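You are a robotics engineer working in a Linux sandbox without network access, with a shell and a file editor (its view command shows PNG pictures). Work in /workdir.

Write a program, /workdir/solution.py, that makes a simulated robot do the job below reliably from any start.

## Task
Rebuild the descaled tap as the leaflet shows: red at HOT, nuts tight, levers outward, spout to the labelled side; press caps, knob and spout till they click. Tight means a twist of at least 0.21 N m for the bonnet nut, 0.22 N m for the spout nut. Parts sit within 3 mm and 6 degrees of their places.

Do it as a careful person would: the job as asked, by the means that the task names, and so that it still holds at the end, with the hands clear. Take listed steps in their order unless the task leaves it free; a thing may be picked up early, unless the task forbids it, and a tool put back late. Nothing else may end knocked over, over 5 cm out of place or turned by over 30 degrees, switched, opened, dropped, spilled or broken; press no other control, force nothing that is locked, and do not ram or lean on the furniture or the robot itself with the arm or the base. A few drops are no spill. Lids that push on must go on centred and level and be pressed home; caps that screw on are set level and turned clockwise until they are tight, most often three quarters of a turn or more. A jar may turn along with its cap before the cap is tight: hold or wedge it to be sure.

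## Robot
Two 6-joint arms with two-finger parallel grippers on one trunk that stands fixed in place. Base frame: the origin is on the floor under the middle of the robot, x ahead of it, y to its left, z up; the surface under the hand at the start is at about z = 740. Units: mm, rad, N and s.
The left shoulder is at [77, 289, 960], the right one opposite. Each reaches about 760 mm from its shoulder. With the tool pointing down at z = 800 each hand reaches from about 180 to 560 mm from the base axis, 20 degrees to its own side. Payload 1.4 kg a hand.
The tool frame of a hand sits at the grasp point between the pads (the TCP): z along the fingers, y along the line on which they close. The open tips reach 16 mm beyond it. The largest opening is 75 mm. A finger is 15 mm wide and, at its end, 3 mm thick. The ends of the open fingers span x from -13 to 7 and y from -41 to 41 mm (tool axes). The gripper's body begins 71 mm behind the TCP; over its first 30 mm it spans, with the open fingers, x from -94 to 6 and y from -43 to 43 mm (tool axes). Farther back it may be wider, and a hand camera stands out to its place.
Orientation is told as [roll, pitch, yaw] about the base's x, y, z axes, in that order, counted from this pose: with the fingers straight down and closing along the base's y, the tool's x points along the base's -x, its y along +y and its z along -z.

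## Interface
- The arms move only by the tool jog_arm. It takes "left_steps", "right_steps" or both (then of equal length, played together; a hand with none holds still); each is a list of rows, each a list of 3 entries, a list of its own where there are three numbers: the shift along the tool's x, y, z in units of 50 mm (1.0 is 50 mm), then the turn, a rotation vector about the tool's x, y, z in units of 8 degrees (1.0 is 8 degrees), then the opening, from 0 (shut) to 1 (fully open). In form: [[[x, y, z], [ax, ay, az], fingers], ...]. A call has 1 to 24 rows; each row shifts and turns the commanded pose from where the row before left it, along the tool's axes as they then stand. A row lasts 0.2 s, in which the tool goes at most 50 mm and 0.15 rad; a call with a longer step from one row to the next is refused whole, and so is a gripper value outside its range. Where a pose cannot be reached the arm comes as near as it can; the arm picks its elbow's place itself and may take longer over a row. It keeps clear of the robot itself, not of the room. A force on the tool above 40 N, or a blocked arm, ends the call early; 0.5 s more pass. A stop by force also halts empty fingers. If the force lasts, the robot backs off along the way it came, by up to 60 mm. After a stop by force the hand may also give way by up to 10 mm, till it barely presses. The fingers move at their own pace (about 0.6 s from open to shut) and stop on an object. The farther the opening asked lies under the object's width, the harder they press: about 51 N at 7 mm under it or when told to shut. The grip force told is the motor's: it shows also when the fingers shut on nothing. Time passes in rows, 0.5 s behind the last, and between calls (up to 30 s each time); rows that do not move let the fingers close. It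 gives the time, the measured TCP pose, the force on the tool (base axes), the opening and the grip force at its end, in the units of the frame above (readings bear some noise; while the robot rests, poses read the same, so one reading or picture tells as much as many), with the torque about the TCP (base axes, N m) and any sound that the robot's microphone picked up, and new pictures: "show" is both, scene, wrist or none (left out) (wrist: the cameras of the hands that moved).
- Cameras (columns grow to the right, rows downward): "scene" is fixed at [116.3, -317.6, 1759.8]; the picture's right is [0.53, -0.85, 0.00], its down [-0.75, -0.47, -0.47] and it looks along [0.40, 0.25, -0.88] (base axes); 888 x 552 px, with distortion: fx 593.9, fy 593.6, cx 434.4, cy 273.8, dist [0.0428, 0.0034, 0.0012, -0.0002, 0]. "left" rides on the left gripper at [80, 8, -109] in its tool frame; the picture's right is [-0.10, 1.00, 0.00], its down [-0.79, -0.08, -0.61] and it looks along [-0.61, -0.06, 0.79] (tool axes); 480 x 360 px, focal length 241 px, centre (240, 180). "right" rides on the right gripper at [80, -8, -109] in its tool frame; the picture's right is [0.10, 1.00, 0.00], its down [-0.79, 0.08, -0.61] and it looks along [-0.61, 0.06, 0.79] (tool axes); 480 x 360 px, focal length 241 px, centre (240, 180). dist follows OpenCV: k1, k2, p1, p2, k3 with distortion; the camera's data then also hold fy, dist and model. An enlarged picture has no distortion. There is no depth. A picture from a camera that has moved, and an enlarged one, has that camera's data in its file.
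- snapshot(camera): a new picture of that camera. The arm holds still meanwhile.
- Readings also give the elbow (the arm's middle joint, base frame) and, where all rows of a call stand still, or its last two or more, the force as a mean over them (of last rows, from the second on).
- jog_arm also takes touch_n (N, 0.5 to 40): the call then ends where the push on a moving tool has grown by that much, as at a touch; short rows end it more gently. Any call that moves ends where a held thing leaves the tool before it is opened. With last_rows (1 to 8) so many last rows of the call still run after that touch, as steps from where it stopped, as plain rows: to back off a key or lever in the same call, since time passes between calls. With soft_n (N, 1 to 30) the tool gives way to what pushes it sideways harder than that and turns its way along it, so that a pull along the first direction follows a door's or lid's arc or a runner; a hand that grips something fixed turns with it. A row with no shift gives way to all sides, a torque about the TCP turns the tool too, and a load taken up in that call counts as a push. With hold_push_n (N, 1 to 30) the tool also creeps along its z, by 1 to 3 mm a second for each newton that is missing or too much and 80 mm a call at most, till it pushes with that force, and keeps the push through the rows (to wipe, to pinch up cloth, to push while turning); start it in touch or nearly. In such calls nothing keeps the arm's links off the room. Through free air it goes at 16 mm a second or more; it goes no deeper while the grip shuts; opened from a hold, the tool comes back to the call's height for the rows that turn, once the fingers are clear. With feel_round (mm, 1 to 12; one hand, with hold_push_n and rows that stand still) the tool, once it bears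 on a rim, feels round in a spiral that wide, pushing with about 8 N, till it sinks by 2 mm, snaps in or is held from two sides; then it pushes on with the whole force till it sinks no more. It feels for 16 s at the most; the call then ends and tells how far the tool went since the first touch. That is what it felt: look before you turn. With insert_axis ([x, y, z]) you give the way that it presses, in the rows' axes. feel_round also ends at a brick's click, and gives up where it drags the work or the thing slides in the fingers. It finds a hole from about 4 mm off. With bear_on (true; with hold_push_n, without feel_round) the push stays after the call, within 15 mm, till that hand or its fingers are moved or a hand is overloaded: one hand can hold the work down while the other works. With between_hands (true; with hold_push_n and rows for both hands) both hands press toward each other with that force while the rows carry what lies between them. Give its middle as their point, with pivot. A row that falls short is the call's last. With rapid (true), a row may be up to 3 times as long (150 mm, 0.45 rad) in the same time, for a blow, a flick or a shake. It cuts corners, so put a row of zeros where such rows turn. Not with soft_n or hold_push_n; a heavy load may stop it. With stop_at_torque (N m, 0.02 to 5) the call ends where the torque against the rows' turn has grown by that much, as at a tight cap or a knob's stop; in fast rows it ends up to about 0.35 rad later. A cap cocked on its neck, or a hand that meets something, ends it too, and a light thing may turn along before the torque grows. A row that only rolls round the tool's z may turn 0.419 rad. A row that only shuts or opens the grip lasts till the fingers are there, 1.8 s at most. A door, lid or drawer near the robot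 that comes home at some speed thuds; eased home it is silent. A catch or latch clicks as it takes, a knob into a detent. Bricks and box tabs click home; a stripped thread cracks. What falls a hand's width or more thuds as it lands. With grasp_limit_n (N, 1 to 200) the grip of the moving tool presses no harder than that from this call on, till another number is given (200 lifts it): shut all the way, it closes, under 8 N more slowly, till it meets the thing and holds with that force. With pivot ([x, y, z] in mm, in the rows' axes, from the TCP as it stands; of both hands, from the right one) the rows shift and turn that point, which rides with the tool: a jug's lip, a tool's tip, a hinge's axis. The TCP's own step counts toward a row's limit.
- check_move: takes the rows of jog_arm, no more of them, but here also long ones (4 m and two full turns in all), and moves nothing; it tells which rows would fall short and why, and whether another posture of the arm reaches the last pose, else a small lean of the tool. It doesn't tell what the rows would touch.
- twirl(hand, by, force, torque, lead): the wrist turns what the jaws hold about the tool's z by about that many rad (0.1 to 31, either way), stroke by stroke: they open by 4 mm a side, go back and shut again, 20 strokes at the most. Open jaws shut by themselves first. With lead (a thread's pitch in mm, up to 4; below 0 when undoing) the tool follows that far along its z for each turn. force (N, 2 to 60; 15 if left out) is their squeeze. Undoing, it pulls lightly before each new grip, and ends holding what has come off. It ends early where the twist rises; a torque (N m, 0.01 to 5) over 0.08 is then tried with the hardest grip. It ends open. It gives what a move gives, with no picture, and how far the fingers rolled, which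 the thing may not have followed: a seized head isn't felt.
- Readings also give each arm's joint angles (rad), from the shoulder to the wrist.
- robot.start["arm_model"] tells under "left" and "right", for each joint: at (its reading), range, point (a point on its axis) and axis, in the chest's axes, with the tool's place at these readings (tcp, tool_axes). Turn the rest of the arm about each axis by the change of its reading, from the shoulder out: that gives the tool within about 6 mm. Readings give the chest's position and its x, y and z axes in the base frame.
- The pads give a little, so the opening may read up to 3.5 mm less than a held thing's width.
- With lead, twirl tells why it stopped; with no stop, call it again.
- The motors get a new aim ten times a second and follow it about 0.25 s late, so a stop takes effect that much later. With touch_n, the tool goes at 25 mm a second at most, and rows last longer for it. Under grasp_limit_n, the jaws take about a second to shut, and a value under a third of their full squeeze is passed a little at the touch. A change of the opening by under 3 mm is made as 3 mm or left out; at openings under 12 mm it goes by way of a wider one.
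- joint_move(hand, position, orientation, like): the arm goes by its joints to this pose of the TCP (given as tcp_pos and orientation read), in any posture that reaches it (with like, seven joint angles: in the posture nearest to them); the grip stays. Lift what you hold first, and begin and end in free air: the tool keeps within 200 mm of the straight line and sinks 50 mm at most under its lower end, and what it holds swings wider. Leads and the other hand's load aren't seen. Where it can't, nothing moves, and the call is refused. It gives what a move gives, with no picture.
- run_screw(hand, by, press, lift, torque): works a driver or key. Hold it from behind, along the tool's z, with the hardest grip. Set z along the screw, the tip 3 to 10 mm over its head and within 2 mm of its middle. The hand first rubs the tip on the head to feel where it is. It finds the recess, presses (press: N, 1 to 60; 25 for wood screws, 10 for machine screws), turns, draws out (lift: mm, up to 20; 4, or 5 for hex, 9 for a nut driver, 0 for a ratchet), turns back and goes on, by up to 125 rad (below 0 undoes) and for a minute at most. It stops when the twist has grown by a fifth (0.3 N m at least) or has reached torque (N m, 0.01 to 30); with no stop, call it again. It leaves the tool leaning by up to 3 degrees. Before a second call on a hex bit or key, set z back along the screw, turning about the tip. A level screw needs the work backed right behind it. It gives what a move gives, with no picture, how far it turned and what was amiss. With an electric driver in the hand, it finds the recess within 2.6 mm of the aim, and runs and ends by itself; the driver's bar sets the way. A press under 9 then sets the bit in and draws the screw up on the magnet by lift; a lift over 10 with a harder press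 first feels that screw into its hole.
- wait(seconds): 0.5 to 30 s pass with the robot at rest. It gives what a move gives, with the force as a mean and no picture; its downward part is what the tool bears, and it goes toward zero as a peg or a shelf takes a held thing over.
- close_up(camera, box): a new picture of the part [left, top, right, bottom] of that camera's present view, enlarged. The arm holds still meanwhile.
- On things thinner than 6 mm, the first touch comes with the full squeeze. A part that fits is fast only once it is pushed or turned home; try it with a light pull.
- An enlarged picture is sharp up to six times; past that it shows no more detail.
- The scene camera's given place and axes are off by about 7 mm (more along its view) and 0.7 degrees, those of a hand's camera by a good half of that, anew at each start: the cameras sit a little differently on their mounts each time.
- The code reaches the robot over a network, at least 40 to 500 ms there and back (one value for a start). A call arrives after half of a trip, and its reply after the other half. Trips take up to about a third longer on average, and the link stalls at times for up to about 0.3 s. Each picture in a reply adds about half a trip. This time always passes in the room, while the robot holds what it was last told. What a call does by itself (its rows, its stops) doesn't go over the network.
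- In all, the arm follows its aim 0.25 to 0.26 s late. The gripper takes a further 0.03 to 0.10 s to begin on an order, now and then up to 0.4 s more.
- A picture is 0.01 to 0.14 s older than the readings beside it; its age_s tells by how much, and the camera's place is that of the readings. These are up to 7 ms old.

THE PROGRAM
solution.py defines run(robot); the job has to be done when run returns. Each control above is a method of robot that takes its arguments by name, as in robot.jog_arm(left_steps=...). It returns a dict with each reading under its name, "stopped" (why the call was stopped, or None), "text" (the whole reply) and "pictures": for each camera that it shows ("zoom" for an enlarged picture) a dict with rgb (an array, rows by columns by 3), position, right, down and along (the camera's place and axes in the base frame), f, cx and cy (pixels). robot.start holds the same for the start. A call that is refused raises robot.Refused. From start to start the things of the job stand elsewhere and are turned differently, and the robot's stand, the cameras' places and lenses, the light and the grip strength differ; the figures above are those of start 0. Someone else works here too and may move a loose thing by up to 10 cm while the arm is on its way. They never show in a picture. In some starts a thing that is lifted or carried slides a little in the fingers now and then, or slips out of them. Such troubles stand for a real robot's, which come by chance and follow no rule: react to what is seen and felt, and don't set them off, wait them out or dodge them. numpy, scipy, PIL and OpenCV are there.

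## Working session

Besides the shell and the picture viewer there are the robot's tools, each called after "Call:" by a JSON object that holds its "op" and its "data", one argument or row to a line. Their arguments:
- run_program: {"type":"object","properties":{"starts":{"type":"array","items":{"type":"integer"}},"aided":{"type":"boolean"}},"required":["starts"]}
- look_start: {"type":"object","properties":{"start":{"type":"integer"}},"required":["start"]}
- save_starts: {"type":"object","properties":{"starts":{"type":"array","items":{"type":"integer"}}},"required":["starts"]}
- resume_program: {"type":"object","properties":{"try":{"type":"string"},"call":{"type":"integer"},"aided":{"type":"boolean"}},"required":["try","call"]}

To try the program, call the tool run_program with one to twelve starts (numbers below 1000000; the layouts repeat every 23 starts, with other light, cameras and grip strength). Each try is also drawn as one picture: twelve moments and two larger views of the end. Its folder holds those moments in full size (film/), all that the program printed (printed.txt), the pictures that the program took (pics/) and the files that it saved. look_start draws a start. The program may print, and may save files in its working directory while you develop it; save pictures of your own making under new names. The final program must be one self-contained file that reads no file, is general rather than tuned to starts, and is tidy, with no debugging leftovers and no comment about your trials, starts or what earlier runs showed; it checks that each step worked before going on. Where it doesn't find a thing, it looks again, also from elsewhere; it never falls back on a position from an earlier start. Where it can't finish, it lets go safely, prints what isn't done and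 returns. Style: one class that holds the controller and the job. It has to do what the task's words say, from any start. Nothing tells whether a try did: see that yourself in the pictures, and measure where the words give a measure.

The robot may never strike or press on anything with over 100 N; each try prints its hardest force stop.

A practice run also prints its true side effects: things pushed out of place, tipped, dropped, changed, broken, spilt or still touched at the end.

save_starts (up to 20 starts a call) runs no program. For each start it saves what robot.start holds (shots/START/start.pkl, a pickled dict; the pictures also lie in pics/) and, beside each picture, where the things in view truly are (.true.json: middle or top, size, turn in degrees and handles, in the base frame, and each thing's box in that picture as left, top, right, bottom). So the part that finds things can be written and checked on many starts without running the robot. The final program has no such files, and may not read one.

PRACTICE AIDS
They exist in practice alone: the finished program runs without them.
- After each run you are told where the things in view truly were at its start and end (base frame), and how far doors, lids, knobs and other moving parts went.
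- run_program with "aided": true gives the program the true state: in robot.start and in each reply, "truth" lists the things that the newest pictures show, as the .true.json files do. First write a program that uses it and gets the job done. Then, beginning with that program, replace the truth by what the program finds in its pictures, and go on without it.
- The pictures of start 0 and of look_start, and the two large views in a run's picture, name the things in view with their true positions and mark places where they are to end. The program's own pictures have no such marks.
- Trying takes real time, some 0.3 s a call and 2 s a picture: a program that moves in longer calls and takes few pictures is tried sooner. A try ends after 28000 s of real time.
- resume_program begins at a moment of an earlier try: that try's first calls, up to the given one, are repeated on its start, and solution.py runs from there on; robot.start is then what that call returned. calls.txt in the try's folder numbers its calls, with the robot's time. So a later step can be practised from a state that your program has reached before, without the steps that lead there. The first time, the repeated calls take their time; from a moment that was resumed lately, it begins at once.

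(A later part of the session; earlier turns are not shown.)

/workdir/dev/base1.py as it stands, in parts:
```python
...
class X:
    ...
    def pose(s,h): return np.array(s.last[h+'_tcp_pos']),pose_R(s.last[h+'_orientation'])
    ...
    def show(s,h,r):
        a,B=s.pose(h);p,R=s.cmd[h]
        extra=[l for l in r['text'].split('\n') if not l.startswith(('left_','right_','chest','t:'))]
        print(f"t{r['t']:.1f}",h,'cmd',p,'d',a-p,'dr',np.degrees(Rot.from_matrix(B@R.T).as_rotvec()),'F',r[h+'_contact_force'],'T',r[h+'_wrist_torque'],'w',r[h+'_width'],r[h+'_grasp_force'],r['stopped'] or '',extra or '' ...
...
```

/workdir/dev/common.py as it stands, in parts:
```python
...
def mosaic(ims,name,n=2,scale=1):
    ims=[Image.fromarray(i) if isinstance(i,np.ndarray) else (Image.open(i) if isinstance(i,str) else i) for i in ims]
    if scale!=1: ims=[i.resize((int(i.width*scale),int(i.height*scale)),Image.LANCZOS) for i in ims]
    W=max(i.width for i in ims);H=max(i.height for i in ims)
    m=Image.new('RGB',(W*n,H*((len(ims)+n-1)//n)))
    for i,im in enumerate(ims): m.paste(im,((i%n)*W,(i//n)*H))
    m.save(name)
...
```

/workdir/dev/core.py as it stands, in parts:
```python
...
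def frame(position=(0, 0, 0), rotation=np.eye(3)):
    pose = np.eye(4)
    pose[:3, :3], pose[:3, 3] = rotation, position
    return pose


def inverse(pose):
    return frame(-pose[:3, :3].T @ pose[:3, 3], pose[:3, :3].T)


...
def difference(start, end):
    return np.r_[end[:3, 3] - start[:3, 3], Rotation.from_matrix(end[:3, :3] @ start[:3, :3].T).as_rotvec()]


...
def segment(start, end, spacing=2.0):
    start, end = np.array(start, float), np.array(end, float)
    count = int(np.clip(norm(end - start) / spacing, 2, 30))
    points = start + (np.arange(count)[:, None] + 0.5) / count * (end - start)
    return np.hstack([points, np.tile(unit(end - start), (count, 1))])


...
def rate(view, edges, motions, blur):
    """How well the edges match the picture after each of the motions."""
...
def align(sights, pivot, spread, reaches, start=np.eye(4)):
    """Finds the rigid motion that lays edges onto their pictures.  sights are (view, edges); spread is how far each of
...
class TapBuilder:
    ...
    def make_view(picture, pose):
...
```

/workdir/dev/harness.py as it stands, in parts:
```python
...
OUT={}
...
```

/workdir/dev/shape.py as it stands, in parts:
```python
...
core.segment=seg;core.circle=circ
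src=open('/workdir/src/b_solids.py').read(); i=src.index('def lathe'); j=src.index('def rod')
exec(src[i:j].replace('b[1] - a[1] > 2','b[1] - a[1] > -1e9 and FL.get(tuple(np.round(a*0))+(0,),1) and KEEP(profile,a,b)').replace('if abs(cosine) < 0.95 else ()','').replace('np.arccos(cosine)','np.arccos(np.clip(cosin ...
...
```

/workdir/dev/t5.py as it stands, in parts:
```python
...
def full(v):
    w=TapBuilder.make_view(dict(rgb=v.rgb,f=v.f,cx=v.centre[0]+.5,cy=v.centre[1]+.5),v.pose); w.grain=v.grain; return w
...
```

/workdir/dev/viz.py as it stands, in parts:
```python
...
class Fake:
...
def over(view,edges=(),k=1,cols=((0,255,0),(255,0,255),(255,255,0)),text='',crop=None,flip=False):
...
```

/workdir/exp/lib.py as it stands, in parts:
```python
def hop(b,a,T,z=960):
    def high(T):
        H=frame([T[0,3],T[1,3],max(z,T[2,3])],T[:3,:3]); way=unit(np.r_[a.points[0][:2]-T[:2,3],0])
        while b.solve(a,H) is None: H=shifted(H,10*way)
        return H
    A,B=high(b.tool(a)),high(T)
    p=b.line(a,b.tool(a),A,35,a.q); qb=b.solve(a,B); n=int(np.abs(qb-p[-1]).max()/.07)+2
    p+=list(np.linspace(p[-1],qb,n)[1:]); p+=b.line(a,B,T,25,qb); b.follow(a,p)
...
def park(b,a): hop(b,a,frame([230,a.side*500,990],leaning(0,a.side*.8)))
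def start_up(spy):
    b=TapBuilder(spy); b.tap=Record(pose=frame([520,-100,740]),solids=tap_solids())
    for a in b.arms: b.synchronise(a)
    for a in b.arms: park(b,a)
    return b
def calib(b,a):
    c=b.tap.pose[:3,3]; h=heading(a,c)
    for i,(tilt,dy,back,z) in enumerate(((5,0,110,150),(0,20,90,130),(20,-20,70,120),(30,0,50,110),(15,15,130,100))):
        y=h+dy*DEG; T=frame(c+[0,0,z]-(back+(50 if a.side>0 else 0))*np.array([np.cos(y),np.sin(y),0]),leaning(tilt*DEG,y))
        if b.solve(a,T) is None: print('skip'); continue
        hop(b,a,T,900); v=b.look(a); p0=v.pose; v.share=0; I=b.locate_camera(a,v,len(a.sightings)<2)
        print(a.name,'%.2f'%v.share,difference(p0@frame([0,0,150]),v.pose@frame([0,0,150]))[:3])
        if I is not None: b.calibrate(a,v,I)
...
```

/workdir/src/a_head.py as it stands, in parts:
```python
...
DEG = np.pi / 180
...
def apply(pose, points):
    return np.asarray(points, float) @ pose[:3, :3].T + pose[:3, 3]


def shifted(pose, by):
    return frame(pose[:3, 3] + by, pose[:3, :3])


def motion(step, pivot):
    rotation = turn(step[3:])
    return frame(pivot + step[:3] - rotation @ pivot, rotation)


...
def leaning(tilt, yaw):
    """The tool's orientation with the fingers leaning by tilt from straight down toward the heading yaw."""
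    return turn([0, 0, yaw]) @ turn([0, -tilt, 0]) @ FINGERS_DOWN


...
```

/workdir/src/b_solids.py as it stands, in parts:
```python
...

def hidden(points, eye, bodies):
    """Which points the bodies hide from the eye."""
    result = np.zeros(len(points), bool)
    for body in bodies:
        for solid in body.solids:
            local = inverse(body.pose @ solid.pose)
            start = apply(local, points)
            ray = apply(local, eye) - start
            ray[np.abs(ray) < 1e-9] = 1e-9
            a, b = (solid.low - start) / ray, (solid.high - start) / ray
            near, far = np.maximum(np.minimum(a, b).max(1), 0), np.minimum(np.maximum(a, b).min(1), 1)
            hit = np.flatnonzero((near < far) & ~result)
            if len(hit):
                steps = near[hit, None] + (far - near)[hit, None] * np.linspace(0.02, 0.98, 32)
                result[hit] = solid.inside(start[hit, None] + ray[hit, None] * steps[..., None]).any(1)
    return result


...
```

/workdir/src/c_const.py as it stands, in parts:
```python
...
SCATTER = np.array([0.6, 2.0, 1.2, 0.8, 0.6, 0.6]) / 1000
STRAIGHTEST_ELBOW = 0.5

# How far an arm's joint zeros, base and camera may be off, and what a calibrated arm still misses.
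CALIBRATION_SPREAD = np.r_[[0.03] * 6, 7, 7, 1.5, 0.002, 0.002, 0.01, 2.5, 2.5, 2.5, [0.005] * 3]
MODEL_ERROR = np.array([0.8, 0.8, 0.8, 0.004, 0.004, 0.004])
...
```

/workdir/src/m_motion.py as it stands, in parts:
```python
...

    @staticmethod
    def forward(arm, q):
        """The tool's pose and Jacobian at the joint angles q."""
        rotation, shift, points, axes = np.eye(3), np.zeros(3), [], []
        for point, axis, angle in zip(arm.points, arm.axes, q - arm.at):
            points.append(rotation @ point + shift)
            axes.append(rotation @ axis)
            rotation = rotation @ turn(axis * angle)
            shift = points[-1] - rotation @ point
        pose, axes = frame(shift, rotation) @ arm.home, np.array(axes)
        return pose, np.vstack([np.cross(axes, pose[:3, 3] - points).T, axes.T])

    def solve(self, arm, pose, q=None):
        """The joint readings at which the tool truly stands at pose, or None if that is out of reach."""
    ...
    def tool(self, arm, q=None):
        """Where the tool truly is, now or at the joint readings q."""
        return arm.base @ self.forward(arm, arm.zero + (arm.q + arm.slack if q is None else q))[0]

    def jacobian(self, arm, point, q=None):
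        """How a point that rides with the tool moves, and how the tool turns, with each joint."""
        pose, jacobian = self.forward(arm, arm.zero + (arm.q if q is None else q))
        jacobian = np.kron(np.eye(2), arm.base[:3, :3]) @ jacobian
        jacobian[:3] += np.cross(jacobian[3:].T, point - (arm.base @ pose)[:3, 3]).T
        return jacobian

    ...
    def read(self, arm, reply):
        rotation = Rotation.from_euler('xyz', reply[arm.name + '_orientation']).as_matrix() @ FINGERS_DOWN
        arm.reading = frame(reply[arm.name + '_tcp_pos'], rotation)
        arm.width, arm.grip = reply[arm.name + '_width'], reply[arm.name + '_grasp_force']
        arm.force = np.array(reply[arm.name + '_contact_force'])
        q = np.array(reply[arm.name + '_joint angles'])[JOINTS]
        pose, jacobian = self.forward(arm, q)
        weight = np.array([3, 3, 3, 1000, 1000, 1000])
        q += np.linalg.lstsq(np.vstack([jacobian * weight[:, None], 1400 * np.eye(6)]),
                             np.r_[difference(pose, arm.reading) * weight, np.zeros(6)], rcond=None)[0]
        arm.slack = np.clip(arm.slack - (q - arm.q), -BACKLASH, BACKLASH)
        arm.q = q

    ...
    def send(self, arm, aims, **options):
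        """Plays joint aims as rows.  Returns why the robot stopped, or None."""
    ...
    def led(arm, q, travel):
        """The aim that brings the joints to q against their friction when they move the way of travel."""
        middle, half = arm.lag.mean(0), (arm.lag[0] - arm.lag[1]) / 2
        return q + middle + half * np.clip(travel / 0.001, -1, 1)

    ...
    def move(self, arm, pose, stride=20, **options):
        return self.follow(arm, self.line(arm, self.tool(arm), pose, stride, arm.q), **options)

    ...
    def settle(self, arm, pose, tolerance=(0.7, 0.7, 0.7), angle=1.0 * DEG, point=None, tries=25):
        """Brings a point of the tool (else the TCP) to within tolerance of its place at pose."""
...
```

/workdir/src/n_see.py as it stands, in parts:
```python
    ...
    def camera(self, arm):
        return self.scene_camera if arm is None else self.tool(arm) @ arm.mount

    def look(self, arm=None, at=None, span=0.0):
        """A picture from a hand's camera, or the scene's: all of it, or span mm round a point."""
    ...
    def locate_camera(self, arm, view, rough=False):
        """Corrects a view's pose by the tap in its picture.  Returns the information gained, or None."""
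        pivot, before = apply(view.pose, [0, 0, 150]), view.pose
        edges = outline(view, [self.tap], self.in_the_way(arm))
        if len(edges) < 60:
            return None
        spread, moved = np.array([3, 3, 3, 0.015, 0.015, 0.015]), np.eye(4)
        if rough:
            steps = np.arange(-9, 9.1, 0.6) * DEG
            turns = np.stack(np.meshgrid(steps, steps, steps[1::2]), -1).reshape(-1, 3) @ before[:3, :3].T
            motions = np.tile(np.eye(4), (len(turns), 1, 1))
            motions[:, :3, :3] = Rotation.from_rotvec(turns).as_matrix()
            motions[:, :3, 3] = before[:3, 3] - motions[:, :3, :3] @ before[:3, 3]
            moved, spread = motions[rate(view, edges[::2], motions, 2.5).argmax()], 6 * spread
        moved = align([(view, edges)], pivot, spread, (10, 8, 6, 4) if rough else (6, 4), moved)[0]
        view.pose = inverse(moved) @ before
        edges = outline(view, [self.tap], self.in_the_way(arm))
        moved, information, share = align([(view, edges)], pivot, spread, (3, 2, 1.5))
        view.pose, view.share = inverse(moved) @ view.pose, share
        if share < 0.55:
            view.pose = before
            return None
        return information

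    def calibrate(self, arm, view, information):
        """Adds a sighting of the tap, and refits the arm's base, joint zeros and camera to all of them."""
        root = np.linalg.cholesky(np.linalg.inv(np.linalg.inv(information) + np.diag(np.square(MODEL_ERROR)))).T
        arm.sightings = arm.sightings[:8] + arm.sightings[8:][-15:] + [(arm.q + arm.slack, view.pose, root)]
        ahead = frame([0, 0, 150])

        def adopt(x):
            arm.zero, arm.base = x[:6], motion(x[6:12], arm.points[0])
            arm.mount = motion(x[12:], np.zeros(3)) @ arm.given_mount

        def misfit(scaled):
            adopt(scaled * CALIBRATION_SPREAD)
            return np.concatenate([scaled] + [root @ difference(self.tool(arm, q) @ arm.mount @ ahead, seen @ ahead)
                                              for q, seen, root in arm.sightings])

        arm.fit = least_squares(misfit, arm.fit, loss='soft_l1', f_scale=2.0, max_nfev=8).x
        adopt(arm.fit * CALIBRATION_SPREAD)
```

```bash
cd /workdir && cat exp/lib.py dev/harness.py dev/viz.py; ls runs shots shots/0 shots/0/pics
```

```text
def hop(b,a,T,z=960):
    def high(T):
        H=frame([T[0,3],T[1,3],max(z,T[2,3])],T[:3,:3]); way=unit(np.r_[a.points[0][:2]-T[:2,3],0])
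        while b.solve(a,H) is None: H=shifted(H,10*way)
        return H
    A,B=high(b.tool(a)),high(T)
    p=b.line(a,b.tool(a),A,35,a.q); qb=b.solve(a,B); n=int(np.abs(qb-p[-1]).max()/.07)+2
    p+=list(np.linspace(p[-1],qb,n)[1:]); p+=b.line(a,B,T,25,qb); b.follow(a,p)
def heading(a,p): return np.arctan2(p[1]-a.points[0][1],p[0]-a.points[0][0])
def park(b,a): hop(b,a,frame([230,a.side*500,990],leaning(0,a.side*.8)))
def start_up(spy):
    b=TapBuilder(spy); b.tap=Record(pose=frame([520,-100,740]),solids=tap_solids())
    for a in b.arms: b.synchronise(a)
    for a in b.arms: park(b,a)
    return b
def calib(b,a):
    c=b.tap.pose[:3,3]; h=heading(a,c)
    for i,(tilt,dy,back,z) in enumerate(((5,0,110,150),(0,20,90,130),(20,-20,70,120),(30,0,50,110),(15,15,130,100))):
        y=h+dy*DEG; T=frame(c+[0,0,z]-(back+(50 if a.side>0 else 0))*np.array([np.cos(y),np.sin(y),0]),leaning(tilt*DEG,y))
        if b.solve(a,T) is None: print('skip'); continue
        hop(b,a,T,900); v=b.look(a); p0=v.pose; v.share=0; I=b.locate_camera(a,v,len(a.sightings)<2)
        print(a.name,'%.2f'%v.share,difference(p0@frame([0,0,150]),v.pose@frame([0,0,150]))[:3])
        if I is not None: b.calibrate(a,v,I)
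def slim(v): return Record(**{k:x for k,x in vars(v).items() if k not in('image','maps')})

import pickle, time, traceback, os
np.set_printoptions(precision=2,suppress=True,linewidth=200)
class Spy:
    def __init__(s,robot): s.r=robot; s.start=robot.start; s.Refused=robot.Refused; s.log=[]; s.n=0; s.tag=None; s.last=robot.start
    def __getattr__(s,name):
        def f(**k):
            r=getattr(s.r,name)(**k); s.n+=1
            if 'left_tcp_pos' in r: s.last=r
            ex=[l for l in r.get('text','').split('\n') if l and not l.startswith(('left_','right_','chest','t:')) and 'joints allow' not in l and l!='taken' and 'of its own' not in l and 'pics/' not in l and 'picture' not in l.lower()]
            if ex or r.get('stopped'): print('   [%d]'%s.n,name,r.get('stopped') or '',ex)
            s.log.append(dict(n=s.n,name=name,args=k,tag=s.tag,reply={a:b for a,b in r.items() if a!='pictures'}))
            return r
        return f
OUT={}
def run(robot):
    spy=Spy(robot); t0=time.time()
    try: main(spy)
    except Exception: traceback.print_exc(file=__import__('sys').stdout)
    finally:
        pickle.dump(dict(start={k:v for k,v in robot.start.items()},log=spy.log,out=OUT),open('log.pkl','wb')); print('calls',spy.n,'sim t',spy.last['t'],'real',round(time.time()-t0),'cpu',round(time.process_time()))
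import sys; sys.path.insert(0,'/workdir/dev')
from core import *
from common import mosaic, plots, load_pic
import pickle, time, glob, json
np.set_printoptions(precision=2,suppress=True,linewidth=200)
class Fake:
    def __init__(s,start): s.start=start
def bright(rgb): 
    g=np.median(rgb); return np.clip(255*(rgb/255.)**(np.log(.5)/np.log(max(g,20)/255)),0,255).astype(np.uint8)
def over(view,edges=(),k=1,cols=((0,255,0),(255,0,255),(255,255,0)),text='',crop=None,flip=False):
    im=cv2.resize(bright(view.rgb),None,fx=k,fy=k,interpolation=cv2.INTER_CUBIC)
    for e,c in zip(edges,cols*9):
        for u in project(view,e[:,:3]):
            x,y=((u+.5)*k-.5).round().astype(int)
            if 0<x<im.shape[1] and 0<y<im.shape[0]: im[y-1:y+1,x-1:x+1]=c
    if crop is not None:
        u=((project(view,crop[0])+.5)*k).astype(int); h=crop[1]; im=np.pad(im,((h,h),(h,h),(0,0))); u=np.clip(u,0,[im.shape[1]-2*h,im.shape[0]-2*h]); im=im[u[1]:u[1]+2*h,u[0]:u[0]+2*h].copy()
    if flip: im=im[::-1,::-1].copy()
    cv2.putText(im,text,(4,14),0,.5,(255,255,255),1,cv2.LINE_AA); return im
runs:
002_start4
003_start4
004_start4
005_start4
006_start4
007_start2
007_start4
007_start7
008_start4
009_start4
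010_start4

shots:
0
1
10
11
2
3
4
5
6
7
8
9

shots/0:
pics
start.pkl

shots/0/pics:
000_left.json
000_left.png
000_left.true.json
000_right.json
000_right.png
000_right.true.json
000_scene.json
000_scene.png
000_scene.true.json
```

View /workdir/start0/pics/000_scene.png

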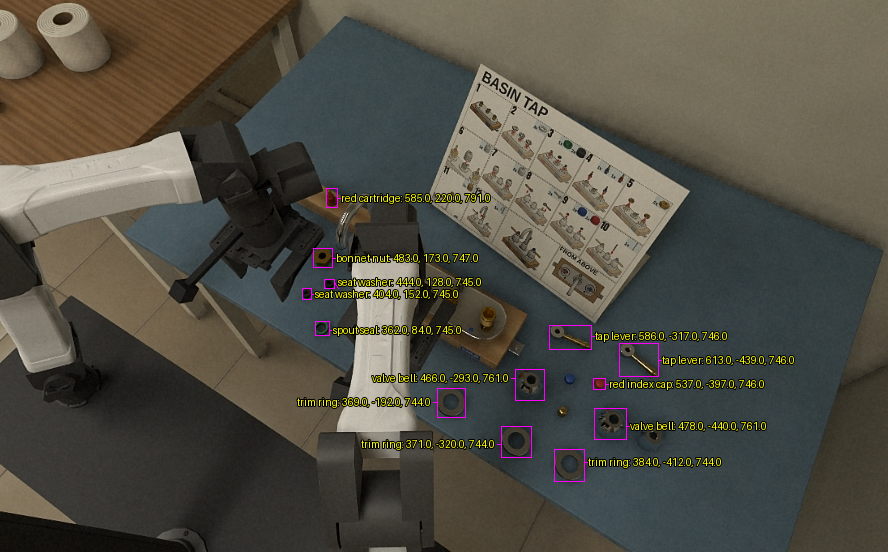

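```bash
cd /workdir && cat dev/common.py dev/t5.py dev/t6.py exp/e2.py; python3 -c "
import json
for s in range(12):
    t=json.load(open(f'shots/{s}/pics/000_scene.true.json'))
    t=t if isinstance(t,list) else t.get('things',t)
    print(s,[(x['name'],[round(v) for v in x['centre']]) for x in t][:20] if s<3 else len(t))
"; ls runs/010_start4 runs/007_start4
```

```text
import numpy as np, cv2, json, pickle
from PIL import Image
from scipy.spatial.transform import Rotation as Rot
def load_pic(path):
    path=path.replace('.png','')
    p=json.load(open(path+'.json')); p={k:(np.array(v) if isinstance(v,list) else v) for k,v in p.items()}
    p['rgb']=np.array(Image.open(path+'.png').convert('RGB')); return p
def ray(p,uv):
    uv=np.atleast_2d(np.array(uv,float))
    if 'dist' in p:
        K=np.array([[p['f'],0,p['cx']],[0,p.get('fy',p['f']),p['cy']],[0,0,1]])
        n=cv2.undistortPoints(uv[:,None],K,np.array(p['dist'],float))[:,0]
    else: n=(uv-[p['cx'],p['cy']])/p['f']
    return n[:,:1]*p['right']+n[:,1:]*p['down']+p['along']
def onz(p,uv,z):
    d=ray(p,uv); return p['position']+d*((z-p['position'][2])/d[:,2])[:,None]
def mosaic(ims,name,n=2,scale=1):
    ims=[Image.fromarray(i) if isinstance(i,np.ndarray) else (Image.open(i) if isinstance(i,str) else i) for i in ims]
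    if scale!=1: ims=[i.resize((int(i.width*scale),int(i.height*scale)),Image.LANCZOS) for i in ims]
    W=max(i.width for i in ims);H=max(i.height for i in ims)
    m=Image.new('RGB',(W*n,H*((len(ims)+n-1)//n)))
    for i,im in enumerate(ims): m.paste(im,((i%n)*W,(i//n)*H))
    m.save(name)
def plots(panels,name,n=3,W=520,H=380):
    ims=[]
    cols=[(200,0,0),(0,140,0),(0,0,220),(200,120,0),(150,0,150),(0,150,150),(0,0,0)]
    for title,series in panels:
        im=np.full((H,W,3),255,np.uint8)
        xs=np.concatenate([np.asarray(s[0],float) for s in series]);ys=np.concatenate([np.asarray(s[1],float) for s in series])
        x0,x1,y0,y1=np.nanmin(xs),np.nanmax(xs)+1e-9,np.nanmin(ys),np.nanmax(ys)+1e-9
        X=lambda v:int(50+(v-x0)/(x1-x0)*(W-60));Y=lambda v:int(H-25-(v-y0)/(y1-y0)*(H-50))
        for a,b,f,hor in((x0,x1,X,0),(y0,y1,Y,1)):
            st=10**np.floor(np.log10((b-a)/4)); st*=5 if (b-a)/st>25 else 2 if (b-a)/st>12 else 1
            for v in np.arange(np.ceil(a/st)*st,b,st):
                if hor: cv2.line(im,(50,f(v)),(W,f(v)),(225,)*3);cv2.putText(im,f'{v:.4g}',(2,f(v)+4),0,.38,(0,0,0))
                else: cv2.line(im,(f(v),20),(f(v),H-25),(225,)*3);cv2.putText(im,f'{v:.4g}',(f(v)-10,H-10),0,.38,(0,0,0))
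        for s,c in zip(series,cols*9):
            P=np.array([(X(a),Y(b)) for a,b in zip(s[0],s[1]) if np.isfinite(a+b)])
            if len(s)<3: cv2.polylines(im,[P],False,c,1,cv2.LINE_AA)
            for p in P: cv2.circle(im,tuple(int(v) for v in p),2,c,-1)
        cv2.putText(im,title,(55,14),0,.5,(0,0,0)); ims.append(im)
    mosaic(ims,name,n)
from viz import *
def full(v):
    w=TapBuilder.make_view(dict(rgb=v.rgb,f=v.f,cx=v.centre[0]+.5,cy=v.centre[1]+.5),v.pose); w.grain=v.grain; return w
if __name__=='__main__':
  V=pickle.load(open('runs/010_start4/log.pkl','rb'))['out']['v']; ims=[]
  sp=Record(pose=frame([579,114,778-24],turn([0,0,np.pi])),solids=SHAPES['spout']); rk=Record(pose=frame([580,195,740]),solids=board(25,115,38,1))
  for v in V:
    if v[0]=='spout':
        w=full(v[3]); ims.append(over(w,[outline(w,[sp]),outline(w,[rk])],k=1.6,flip=True))
    if v[0]=='knob':
        w=full(v[4]); k=Record(pose=frame([666,-385,740]),solids=SHAPES['knob']); e=outline(w,[k]); g=np.arange(-15,15,.4)
        Ms=np.array([frame([a,b,0]) for a in g for b in g]); M=Ms[rate(w,e,Ms,2.5).argmax()]; M,I,s=align([(w,e)],k.pose[:3,3],[9,9,1,.003,.003,.001],(4,3,2,1.5),M); k.pose=M@k.pose; print(k.pose[:3,3],s)
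        ims.append(over(w,[outline(w,[k])],k=2,flip=True,crop=(apply(k.pose,[0,0,10]),200)))
  mosaic([ims[3],ims[4],ims[5],np.hstack(ims[:2])],'m1.png',2)
from t5 import *
L=pickle.load(open('runs/010_start4/log.pkl','rb')); V=L['out']['v']; b=TapBuilder(Fake(L['start']))
K={'ring':'ring','bell':'bell','lever':'lever','cap':'cap','knob':'knob','snut':'spout nut','washer':'washer','seal':'seal','nut':'bonnet nut','cart':'cartridge'}
for v in V:
    if v[0] not in K: continue
    w=full(v[4]); T=frame([*v[1],740+24*(v[0]=='cart')])
    if v[0]=='lever': T=T@frame([0,0,0],turn([0,0,-110*DEG]))@frame([-26.5,0,0])
    if v[0]=='nut': T=T@frame([0,0,0],turn([0,0,-120*DEG]))
    k=Record(pose=T,solids=SHAPES[K[v[0]]]); e=outline(w,[k]); g=np.arange(-14,14,.5); d=unit(T[:3,3]-w.pose[:3,3])
    Ms=np.array([frame(x*w.pose[:3,0]+y*w.pose[:3,1]+z*d) for x in g for y in g for z in range(-15,16,5)]); M=Ms[rate(w,e[::2],Ms,2.5).argmax()]
    M,I,s=align([(w,e)],T[:3,3],[20,20,20,.01,.01,.03],(4,3),M); k.pose=M@k.pose
    M,I,s=align([(w,outline(w,[k]))],k.pose[:3,3],[20,20,20,.01,.01,.03],(3,2,1.5)); k.pose=M@k.pose
    q=b.solve(getattr(b,v[2]),v[5]); dd=difference(T,k.pose)
    print(v[0],dd[:3],'along',(dd[:3]@d).round(1),'tilt',dd[3:5]/DEG,'share %.2f'%s,'sd',np.sqrt(d@np.linalg.inv(I)[:3,:3]@d).round(2),'q',None if q is None else q[1:4])
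def main(spy):
    b=start_up(spy); OUT['v']=[]
    P={'right':[('ring',378,-322,8),('bell',466,-394,42),('lever',654,-234,13),('cap',553,-404,12),('knob',662,-375,20),('snut',520,-479,40),('postR',520,-176,80),('postC',520,-100,80),('guide',553,-100,68)],
       'left':[('washer',407,106,10),('seal',421,46,10),('nut',437,271,14),('cart',585,275,75),('rod',585,165,90),('spout',585,110,60)]}
    for a in b.right,b.left:
        calib(b,a)
        for nm,x,y,h in P[a.name]:
            c=np.array([x,y,740+h*.6 if h<45 else 740+h-12]); hd=heading(a,c); first=True
            for tilt,dy,back in((5,0,25),(25,-25,20),(40,20,15)):
                if nm in('rod','spout'): back+=70; dy-=15
                if nm=='spout': back+=60
                for t in np.arange(tilt,50,4):
                    R=leaning(t*DEG,hd+dy*DEG); T=frame(np.array([x,y,740+max(h,25)+25])-back*np.array([np.cos(hd+dy*DEG),np.sin(hd+dy*DEG),0]),R)
                    if b.solve(a,T) is not None: break
                else: print('skip',nm); continue
                if first: hop(b,a,T,950)
                else: b.move(a,T)
                first=False
                w=b.look(a); z=b.look(a,c,max(45,min(h*1.6,70)) if nm not in('lever','ring') else 80)
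                OUT['v'].append((nm,(x,y),a.name,slim(w),slim(z),b.tool(a)))
        park(b,a)
0 [('trim ring', [369, -192, 744]), ('trim ring', [371, -320, 744]), ('trim ring', [384, -412, 744]), ('seat washer', [444, 128, 745]), ('red cartridge', [585, 220, 791]), ('valve bell', [466, -293, 761]), ('tap lever', [586, -317, 746]), ('seat washer', [404, 152, 745]), ('blue cartridge', [585, 275, 791]), ('valve bell', [478, -440, 761]), ('tap lever', [613, -439, 746]), ('spout seal', [362, 84, 745]), ('lift rod', [585, 165, 785]), ('bonnet nut', [483, 173, 747]), ('red index cap', [537, -397, 746]), ('bonnet nut', [518, 233, 747])]
1 [('trim ring', [373, -230, 744]), ('trim ring', [363, -357, 744]), ('trim ring', [411, -479, 744]), ('seat washer', [353, 28, 745]), ('red cartridge', [585, 220, 791]), ('valve bell', [587, -268, 761]), ('tap lever', [673, -278, 746]), ('seat washer', [402, 138, 745]), ('blue cartridge', [585, 275, 791]), ('valve bell', [464, -372, 761]), ('tap lever', [622, -400, 746]), ('spout seal', [397, 54, 745]), ('lift rod', [585, 165, 785]), ('bonnet nut', [476, 181, 747]), ('red index cap', [537, -374, 746]), ('bonnet nut', [461, 275, 747])]
2 [('trim ring', [372, -281, 744]), ('trim ring', [384, -354, 744]), ('trim ring', [389, -428, 744]), ('seat washer', [360, 155, 745]), ('red cartridge', [585, 220, 791]), ('valve bell', [467, -313, 761]), ('tap lever', [640, -301, 746]), ('seat washer', [365, 201, 745]), ('blue cartridge', [585, 275, 791]), ('valve bell', [474, -417, 761]), ('tap lever', [586, -469, 746]), ('spout seal', [362, -52, 745]), ('lift rod', [585, 165, 785]), ('bonnet nut', [474, 178, 747]), ('red index cap', [582, -399, 746]), ('bonnet nut', [459, 291, 747])]
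3 16
4 16
5 16
6 16
7 16
8 16
9 16
10 16
11 16
runs/007_start4:
calls.txt
film
film.png
log.pkl
pics
printed.txt
solution.py

runs/010_start4:
calls.txt
film
film.png
log.pkl
pics
printed.txt
solution.py
```

```bash
cd /workdir && cat > dev/f1.py <<'E'
from t5 import *
L=pickle.load(open('runs/010_start4/log.pkl','rb')); V=L['out']['v']; b=TapBuilder(Fake(L['start']))
ims=[]
for a in b.arms:
    W=[v[3] for v in V if v[2]==a.name]
    rgb=np.percentile(np.stack([w.rgb for w in W]),70,axis=0).astype(np.uint8)
    w=full(Record(rgb=rgb,f=W[0].f,centre=W[0].centre,pose=a.given_mount,grain=1))
    e=[]
    for s in 1,-1:
        y=s*37.5
        e+=[segment([7,y,-20],[7,y,16],1),segment([7,y,16],[-6,y,16],1),segment([-6,y,16],[-6-.925*25,y,-9],1),segment([7,y+s*2.3,16],[7,y+s*8,-13],1)]
    e=np.vstack(e)
    for s in 1,-1:
        ims.append(over(w,[],k=6,crop=(np.array([0,s*40,2]),220))); ims.append(over(w,[e],k=6,crop=(np.array([0,s*40,2]),220)))
mosaic(ims,'m1.png',4,.8)
E
python3 dev/f1.py
```

```text
(no output)
```

View /workdir/m1.png

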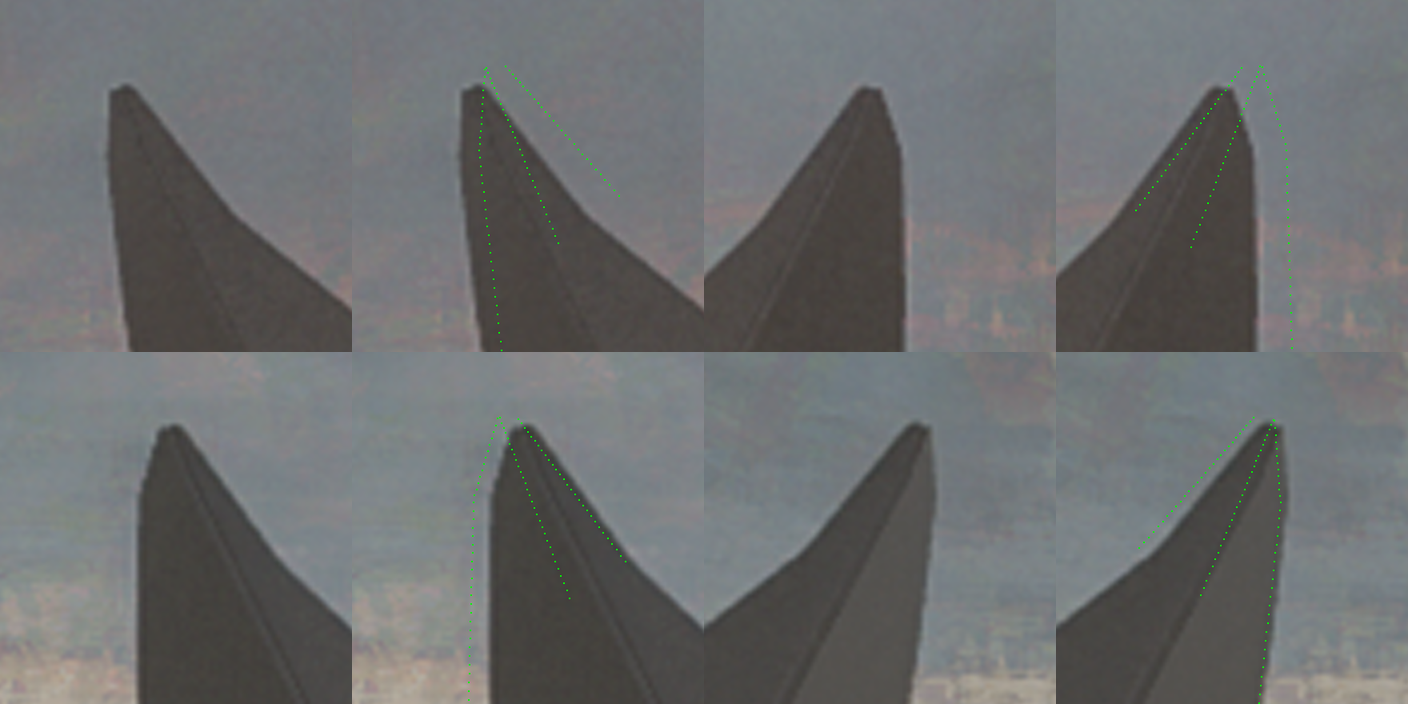

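```bash
cd /workdir && cat > dev/f2.py <<'E'
from t5 import *
L=pickle.load(open('runs/010_start4/log.pkl','rb')); V=L['out']['v']; b=TapBuilder(Fake(L['start']))
def fe(w):
    e=[]
    for s in 1,-1:
        y=s*w/2
        e+=[segment([6,y,16],[-5,y,16],1),segment([-7,y,14.9],[-6-.925*22,y,-6],2),segment([7,y+s*2.5,15],[7,y+s*7.8,-12],2),segment([7,y+s*.3,16],[7,y+s*2.,16],.2)]
    return np.vstack(e)
ims=[]
for a in b.arms:
    W=[full(v[3]) for v in V if v[2]==a.name]
    e=fe(75)
    for w in W: w.pose=a.given_mount
    for k in range(0,len(W)-4,5):
        g=np.arange(-8,8.1,1); Ms=np.array([frame([x,y,z]) for x in g for y in g for z in g])
        M=Ms[sum(rate(w,e,Ms,1.5) for w in W[k:k+5]).argmax()]
        M,I,s=align([(w,e) for w in W[k:k+5]],np.array([0,0,10.]),[4,4,4,.003,.003,.003],(3,2,1.5),M)
        print(a.name,difference(frame([0,0,10]),M@frame([0,0,10]))*[1,1,1,1e3,1e3,1e3],'%.2f'%s)
    rgb=np.percentile(np.stack([w.rgb for w in W]),70,axis=0).astype(np.uint8)
    w=full(Record(rgb=rgb,f=W[0].f,centre=W[0].centre,pose=inverse(M)@a.given_mount,grain=1))
    for s in 1,-1: ims.append(over(w,[e],k=8,crop=(np.array([0,s*40,7]),190)))
mosaic(ims,'m1.png',4,.9)
E
python3 dev/f2.py
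```

```text
left [-0.44 -3.32 -4.07  0.38 -0.33 -0.73] 0.91
left [-0.44 -3.34 -4.16 -0.4  -0.05 -0.56] 0.89
left [-0.43 -3.35 -4.15  0.04  0.1  -0.82] 0.90
right [ 0.37  1.32 -2.53 -1.09  0.04  2.1 ] 0.88
right [ 0.4   1.3  -2.65 -0.8   0.49  2.03] 0.87
right [ 0.38  1.31 -2.59 -0.76  0.35  2.26] 0.85
right [ 0.36  1.3  -2.52 -0.86  0.16  1.96] 0.86
right [ 0.36  1.32 -2.61 -1.36  0.18  1.3 ] 0.85
```

View /workdir/m1.png

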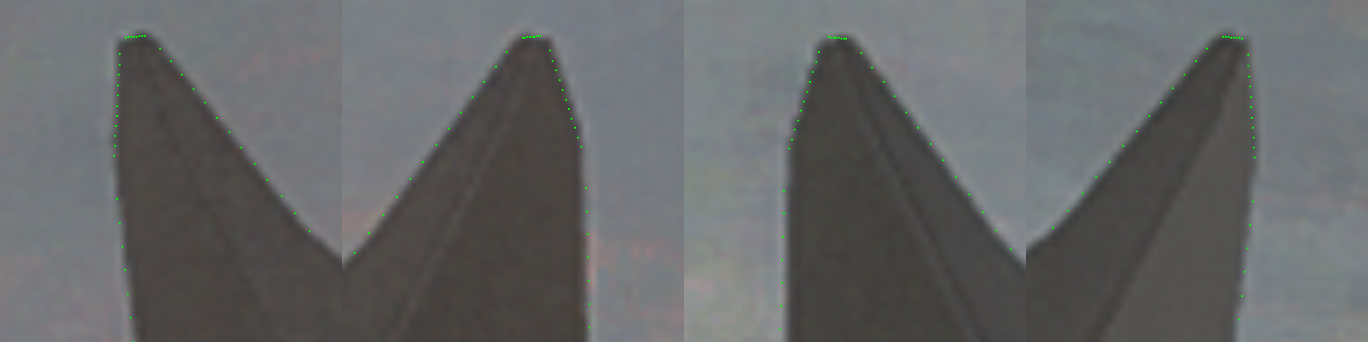

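```bash
cd /workdir && cat > dev/f3.py <<'E'
from t5 import *
def fe(w):
    e=[]
    for s in 1,-1:
        y=s*w/2
        e+=[segment([6,y,16],[-5,y,16],1),segment([-7,y,14.9],[-6-.925*22,y,-6],2),segment([7,y+s*2.5,15],[7,y+s*7.8,-12],2),segment([7,y+s*.3,16],[7,y+s*2.,16],.2)]
    return np.vstack(e)
D=[]
for s in range(12):
    st=pickle.load(open(f'shots/{s}/start.pkl','rb')); b=TapBuilder(Fake(st))
    for a in b.arms:
        w=b.make_view(st['pictures'][a.name],a.given_mount); e=fe(a.width)
        g=np.arange(-8,8.1,1); Ms=np.array([frame([x,y,z]) for x in g for y in g for z in g])
        M=Ms[rate(w,e,Ms,1.5).argmax()]
        M,I,sh=align([(w,e)],np.array([0,0,10.]),[4,4,4,.003,.003,.003],(3,2,1.5),M)
        d=difference(frame([0,0,10]),M@frame([0,0,10])); D.append([*d[:3],sh]); print(s,a.name,d[:3],'%.2f'%sh,a.given_mount[:3,3],end=' | ' if a.side>0 else '\n')
D=np.array(D); D=D[D[:,3]>.7]; print(D.mean(0),D.std(0),len(D))
E
python3 dev/f3.py
```

```text
0 left [-3.99  2.1   0.22] 0.88 [  79.51    8.17 -109.33] | 0 right [ 0.44 -2.18  0.37] 0.86 [  80.11   -7.86 -108.71]
1 left [ 1.92 -2.59  1.92] 0.91 [  80.6     7.63 -108.97] | 1 right [-2.65 -0.53  1.61] 0.97 [  80.05   -7.47 -109.12]
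2 left [-2.29 -4.   -0.19] 0.83 [  79.97    7.48 -109.01] | 2 right [-0.55  3.19 -2.42] 0.72 [  80.37   -7.73 -108.93]
3 left [-6.43  2.1   1.62] 0.95 [  79.93    7.37 -109.26] | 3 right [-0.14  1.3   1.57] 0.89 [  80.38   -7.93 -109.03]
4 left [-0.57 -3.38 -3.89] 0.90 [  80.68    7.85 -109.31] | 4 right [ 0.36  1.29 -2.41] 0.92 [  80.13   -7.65 -108.97]
5 left [ 0.68  1.96 -7.91] 0.87 [  79.5     7.85 -109.46] | 5 right [ 4.76  1.86 -0.42] 0.77 [  80.05   -8.24 -108.8 ]
6 left [-1.23  1.71 -4.69] 0.87 [  80.16    8.07 -109.29] | 6 right [-1.45  1.65 -5.34] 0.89 [  80.05   -7.76 -108.9 ]
7 left [ 3.07 -1.62 -1.18] 0.89 [  79.53    7.86 -109.58] | 7 right [-1.7  -1.09 -0.89] 0.87 [  80.22   -8.2  -109.02]
8 left [-0.61  1.88  3.07] 0.90 [  79.83    7.42 -109.39] | 8 right [-1.96 -0.72 -3.55] 0.84 [  80.43   -7.63 -109.17]
9 left [ 3.66  1.23 -4.46] 0.86 [  80.24    7.57 -109.37] | 9 right [ 3.29  0.56 -9.9 ] 0.86 [  80.39   -8.23 -108.75]
10 left [ 1.7   1.7  -4.53] 0.85 [  80.29    7.89 -109.7 ] | 10 right [ 2.1  -2.47  2.69] 0.88 [  80.8    -7.66 -108.39]
11 left [0.76 2.42 0.65] 0.90 [  79.69    8.27 -109.38] | 11 right [ 0.64  0.63 -4.14] 0.88 [  79.79   -8.26 -108.81]
[-0.01  0.29 -1.76  0.87] [2.5  2.01 3.32 0.05] 24
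```

```bash
cd /workdir && python3 - <<'E'
import re
p='src/b_solids.py'; s=open(p).read()
s=s.replace('''def hidden(points, eye, bodies):''','''def fingertips(width):
    """The outline of the fingertips as the hand's camera sees it, in the tool's frame."""
    edges = []
    for side in (1, -1):
        for start, end, spacing in (((6, 0, 16), (-5, 0, 16), 1), ((-7, 0, 14.9), (-26.4, 0, -6), 2),
                                    ((7, 2.5, 15), (7, 7.8, -12), 2), ((7, 0.3, 16), (7, 2, 16), 0.2)):
            edges.append(segment(*((np.array(p) + [0, width / 2, 0]) * [1, side, 1] for p in (start, end)), spacing))
    return np.vstack(edges)


def hidden(points, eye, bodies):''')
open(p,'w').write(s)
p='src/a_head.py'; s=open(p).read()
s=s.replace('''def motion(step, pivot):''','''def shifts(*ranges):
    """All shifts on a grid, as poses.  Each range is an array of vectors."""
    vectors = np.zeros((1, 3))
    for steps in ranges:
        vectors = (vectors[:, None] + steps).reshape(-1, 3)
    poses = np.tile(np.eye(4), (len(vectors), 1, 1))
    poses[:, :3, 3] = vectors
    return poses


def both_ways(direction, reach, step):
    return np.outer(np.arange(-int(reach / step), int(reach / step) + 1) * step, direction)


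def motion(step, pivot):''')
open(p,'w').write(s)
p='src/n_see.py'; s=open(p).read()
s=s.replace('''    def calibrate(self, arm, view, information):''','''    @staticmethod
    def locate_fingers(arm, views):
        """Corrects the mount of a hand's camera by where its fingertips show.  Returns whether they did."""
        sights = [(Record(**{**vars(view), 'pose': arm.given_mount}), fingertips(arm.width)) for view in views]
        motions = shifts(*(both_ways(axis, 10, 1.0) for axis in np.eye(3)))
        moved = motions[sum(rate(view, edges, motions, 1.5) for view, edges in sights).argmax()]
        moved, _, share = align(sights, np.array([0, 0, 10.0]), [4, 4, 4, 0.003, 0.003, 0.003], (3, 2, 1.5), moved)
        if share > 0.55:
            arm.given_mount = inverse(moved) @ arm.given_mount
            arm.mount = arm.given_mount.copy()
        return share > 0.55

    def calibrate(self, arm, view, information):''').replace("if share < 0.55:","if share < 0.66:")
open(p,'w').write(s)
p='src/c_const.py'; s=open(p).read()
s=s.replace("7, 7, 1.5, 0.002, 0.002, 0.01, 2.5, 2.5, 2.5, [0.005] * 3]","7, 7, 2, 0.004, 0.004, 0.01, 0.3, 0.3, 0.3, [0.005] * 3]")
s=s.replace("STRAIGHTEST_ELBOW = 0.5","STIFFNESS = np.array([80, 80, 80, 10, 10, 10]) * 1000.0\nSTRAIGHTEST_ELBOW = 0.5")
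open(p,'w').write(s)
p='src/m_motion.py'; s=open(p).read()
s=s.replace("        arm.force = np.array(reply[arm.name + '_contact_force'])\n","        arm.force, arm.torque = (np.array(reply[arm.name + key]) for key in ('_contact_force', '_wrist_torque'))\n")
open(p,'w').write(s)
p='exp/lib.py'; s=open(p).read()
s=s.replace("hop(b,a,T,900); v=b.look(a); p0=v.pose;","hop(b,a,T,900); v=b.look(a)\n        if not a.sightings: print('fingers',b.locate_fingers(a,[v]),a.mount[:3,3]); v.pose=b.camera(a)\n        p0=v.pose;")
open(p,'w').write(s)
E
cat > exp/e3.py <<'E'
def main(spy):
    b=start_up(spy); OUT['k']=K=[]
    for a,spots in (b.right,[(425,-110,20,25),(520,-138,30,25)]),(b.left,[(425,-40,25,-40)]):
        calib(b,a)
        for x,y,t,yaw in spots:
            z0=740 if x<500 else 790
            a.opening=0; R=leaning(t*DEG,yaw*DEG); T=frame([x,y,z0],R)@frame([-7,0,-16])
            hop(b,a,shifted(T,[0,0,10]),900); b.settle(a,shifted(T,[0,0,6]))
            def rec(tag):
                tip=apply(b.tool(a),[7,0,16]); J=b.forward(a,a.q)[1]; tau=J.T@np.r_[a.force,a.torque*1000]/1000
                print(tag,'tip',tip-[x,y,z0],'rot',difference(T,b.tool(a))[3:]/DEG,'F',a.force,'lag',((a.aim-a.q)*1000).round(),'tau',tau)
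                K.append((a.name,tag,a.aim-a.q,tau))
            rec('hover'); q0=a.q.copy(); rest=b.led(a,q0,np.zeros(6)); e=np.eye(6)[1]
            for d in (.01,.02,.03):
                b.send(a,[b.led(a,q0+e*d,e)]*3); rec('j1 %.2f'%d)
            v=b.look(a); v.share=0; b.locate_camera(a,v); print('seen tip',apply(v.pose@inverse(a.mount),[7,0,16])-[x,y,z0],v.share)
            q0=a.q.copy(); J=b.jacobian(a,apply(b.tool(a),[7,0,16]))
            for F in (5,10,15,20,25,15,5):
                dq=J[:3].T@[0,0,-F]/STIFFNESS; g=b.led(a,q0,dq)+dq
                b.send(a,list(np.linspace(a.aim,g,4)[1:])+[g]*3); rec('F %d'%F)
            b.move(a,shifted(T,[0,0,30])); rec('up')
        a.opening=75; park(b,a)
E
dev/mk.sh exp/lib.py exp/e3.py; python3 -c "
import json
t=json.load(open('shots/4/pics/000_scene.true.json')); t=t if isinstance(t,list) else t.get('things',t)
print([(x['name'],[round(v) for v in x['centre']]) for x in t])"
```

```text
[('trim ring', [406, -224, 744]), ('trim ring', [378, -322, 744]), ('trim ring', [421, -468, 744]), ('seat washer', [407, 106, 745]), ('red cartridge', [585, 220, 791]), ('valve bell', [456, -318, 761]), ('tap lever', [654, -234, 746]), ('seat washer', [395, 159, 745]), ('blue cartridge', [585, 275, 791]), ('valve bell', [466, -394, 761]), ('tap lever', [647, -447, 746]), ('spout seal', [421, 46, 745]), ('lift rod', [585, 165, 785]), ('bonnet nut', [490, 169, 747]), ('red index cap', [553, -404, 746]), ('bonnet nut', [437, 271, 747])]
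```

Call:
{"op": "run_program", "data": {
  "starts": [4]
}}

```text
start 4: the program ran to its end; ended at 174 s after 84 calls; force stops 0; side effects: none; picture: runs/011_start4/film.png
truly, at the start (base frame, mm): trim ring middle [406.0, -224.0, 744.0], turned -99.0 degrees; trim ring middle [378.0, -322.0, 744.0], turned -89.0 degrees; trim ring middle [421.0, -468.0, 744.0], turned -68.0 degrees; seat washer middle [407.0, 106.0, 745.0], turned -110.0 degrees; red cartridge middle [585.0, 220.0, 791.0], turned -90.0 degrees; valve bell middle [456.0, -318.0, 761.0], turned -94.0 degrees; tap lever middle [654.0, -234.0, 746.0], turned -107.0 degrees; seat washer middle [395.0, 159.0, 745.0], turned -57.0 degrees; blue cartridge middle [585.0, 275.0, 791.0], turned -90.0 degrees; valve bell middle [466.0, -394.0, 761.0], turned -99.0 degrees; tap lever middle [647.0, -447.0, 746.0], turned -127.0 degrees; spout seal middle [421.0, 46.0, 745.0], turned -59.0 degrees; lift rod middle [585.0, 165.0, 785.0], turned -90.0 degrees; bonnet nut middle [490.0, 169.0, 747.0], turned -106.0 degrees; red index cap middle [553.0, -404.0, 746.0], turned -92.0 degrees; bonnet nut middle [437.0, 271.0, 747.0], turned -120.0 degrees
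truly, at the end (base frame, mm): trim ring middle [406.0, -224.0, 744.0], turned -99.0 degrees; trim ring middle [378.0, -322.0, 744.0], turned -89.0 degrees; trim ring middle [421.0, -468.0, 744.0], turned -68.0 degrees; seat washer middle [407.0, 106.0, 745.0], turned -110.0 degrees; red cartridge middle [585.0, 220.0, 791.0], turned -90.0 degrees; valve bell middle [456.0, -318.0, 761.0], turned -94.0 degrees; tap lever middle [654.0, -234.0, 746.0], turned -107.0 degrees; seat washer middle [395.0, 159.0, 745.0], turned -57.0 degrees; blue cartridge middle [585.0, 275.0, 791.0], turned -90.0 degrees; valve bell middle [466.0, -394.0, 761.0], turned -99.0 degrees; tap lever middle [647.0, -447.0, 746.0], turned -127.0 degrees; spout seal middle [421.0, 46.0, 745.0], turned -59.0 degrees; lift rod middle [585.0, 165.0, 785.0], turned -90.0 degrees; bonnet nut middle [490.0, 169.0, 747.0], turned -106.0 degrees; red index cap middle [553.0, -404.0, 746.0], turned -92.0 degrees; bonnet nut middle [437.0, 271.0, 747.0], turned -120.0 degrees
7.85  -2.38  -0.05  -0.01]
F 15 tip [-5.35 -2.4  -3.76] rot [-0.96  1.98 -0.22] F [-0.2  0.3 18.5] lag [ -1. 103.  69. 132.  24.  -7.] tau [ 0.16 -8.51 -5.5  -1.52 -0.1   0.03]
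F 5 tip [-3.35 -1.69 -0.56] rot [-0.77  1.45 -0.22] F [-1.9 -0.5  9.9] lag [-2. 52. 33. 58. 17. -2.] tau [ 0.13 -4.29 -2.29 -0.4  -0.05 -0.03]
up tip [ 3.96  0.11 34.  ] rot [-0.   -0.63 -0.14] F [-0.2  0.4 -1. ] lag [  0. -35.  -6.  20. -18. -12.] tau [ 0.16  0.42  0.28  0.05 -0.03  0.06]
fingers True [  81.2    11.21 -105.5 ]
left 0.85 [-2.81  7.99 -4.17]
skip
left 0.83 [2.92 0.85 4.16]
left 0.90 [-1.12  1.63 -0.12]
left 0.80 [1.47 1.42 0.41]
hover tip [-0.65  0.11  6.59] rot [-0.01  0.65 -0.14] F [-1.4  1.  -0.7] lag [-1. -4. -6. -1.  0.  1.] tau [ 0.14  0.66  0.81  0.44 -0.04 -0.  ]
j1 0.01 tip [-1.45  0.87  2.97] rot [ 0.26  0.93 -0.14] F [-4.4  3.4  3.9] lag [ 0. 30. -5. -2.  1. -0.] tau [ 0.29 -0.84  0.89  0.99 -0.07  0.03]
j1 0.02 tip [-1.57  0.9   2.48] rot [ 0.29  0.97 -0.15] F [-4.7  3.8  4.5] lag [-0. 38. -5. -2.  2. -1.] tau [ 0.27 -1.03  0.9   1.07 -0.06  0.01]
j1 0.03 tip [-1.69  0.88  2.38] rot [ 0.3   0.98 -0.16] F [-4.9  3.   6.7] lag [-0. 48. -5. -2.  2. -1.] tau [ 0.61 -2.18  0.13  0.82 -0.21  0.08]
seen tip [-2.9   1.1   1.51] 0.8390243902439024
F 5 tip [-2.86  0.48  1.77] rot [ 0.28  1.17 -0.29] F [-0.9  1.2  9.8] lag [ -1.  57.  27.  50. -10.   2.] tau [-0.12 -4.46 -2.23 -0.33  0.06 -0.02]
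F 10 tip [-4.68 -0.24  0.77] rot [ 0.28  1.47 -0.51] F [-0.5 -0.6 12.9] lag [ -2.  85.  44.  77. -13.   4.] tau [ 0.4  -6.15 -3.56 -0.79 -0.09  0.01]
F 15 tip [-6.53  0.41 -0.55] rot [ 0.52  1.81 -0.6 ] F [ 0.1 -1.1 17.5] lag [ -3. 112.  61. 101. -12.   6.] tau [ 0.34 -8.55 -5.16 -1.3  -0.07  0.04]
F 20 tip [-7.79  1.   -2.03] rot [ 0.6   2.07 -0.65] F [-1.2  0.9 22.1] lag [ -2. 139.  76. 129. -11.   8.] tau [  0.1  -10.29  -5.57  -1.06   0.01  -0.01]
F 25 tip [-11.77   3.49  -8.59] rot [ 1.13  2.95 -0.76] F [-1.1  0.8 26.5] lag [ -2. 157.  90. 156.  -7.  11.] tau [  0.07 -12.35  -6.71  -1.31   0.03   0.01]
F 15 tip [-8.23  0.14 -2.17] rot [ 0.48  2.25 -0.77] F [-1.1  1.  19.1] lag [ -2. 111.  62. 100. -10.   6.] tau [ 0.09 -8.89 -4.77 -0.89  0.04 -0.09]
F 5 tip [-6.4  -1.59  0.34] rot [ 0.09  1.83 -0.78] F [-0.3 -0.3 11.2] lag [-1. 57. 29. 47. -6.  2.] tau [ 0.21 -5.4  -3.15 -0.75 -0.05  0.01]
up tip [ 4.99 -5.39 34.42] rot [-0.74 -0.9  -0.13] F [-0.1  0.  -2. ] lag [ -4. -37.  -8.  26.  13.   9.] tau [ 0.07  0.93  0.56  0.1  -0.05 -0.01]
calls 84 sim t 173.8 real 94 cpu 6
```

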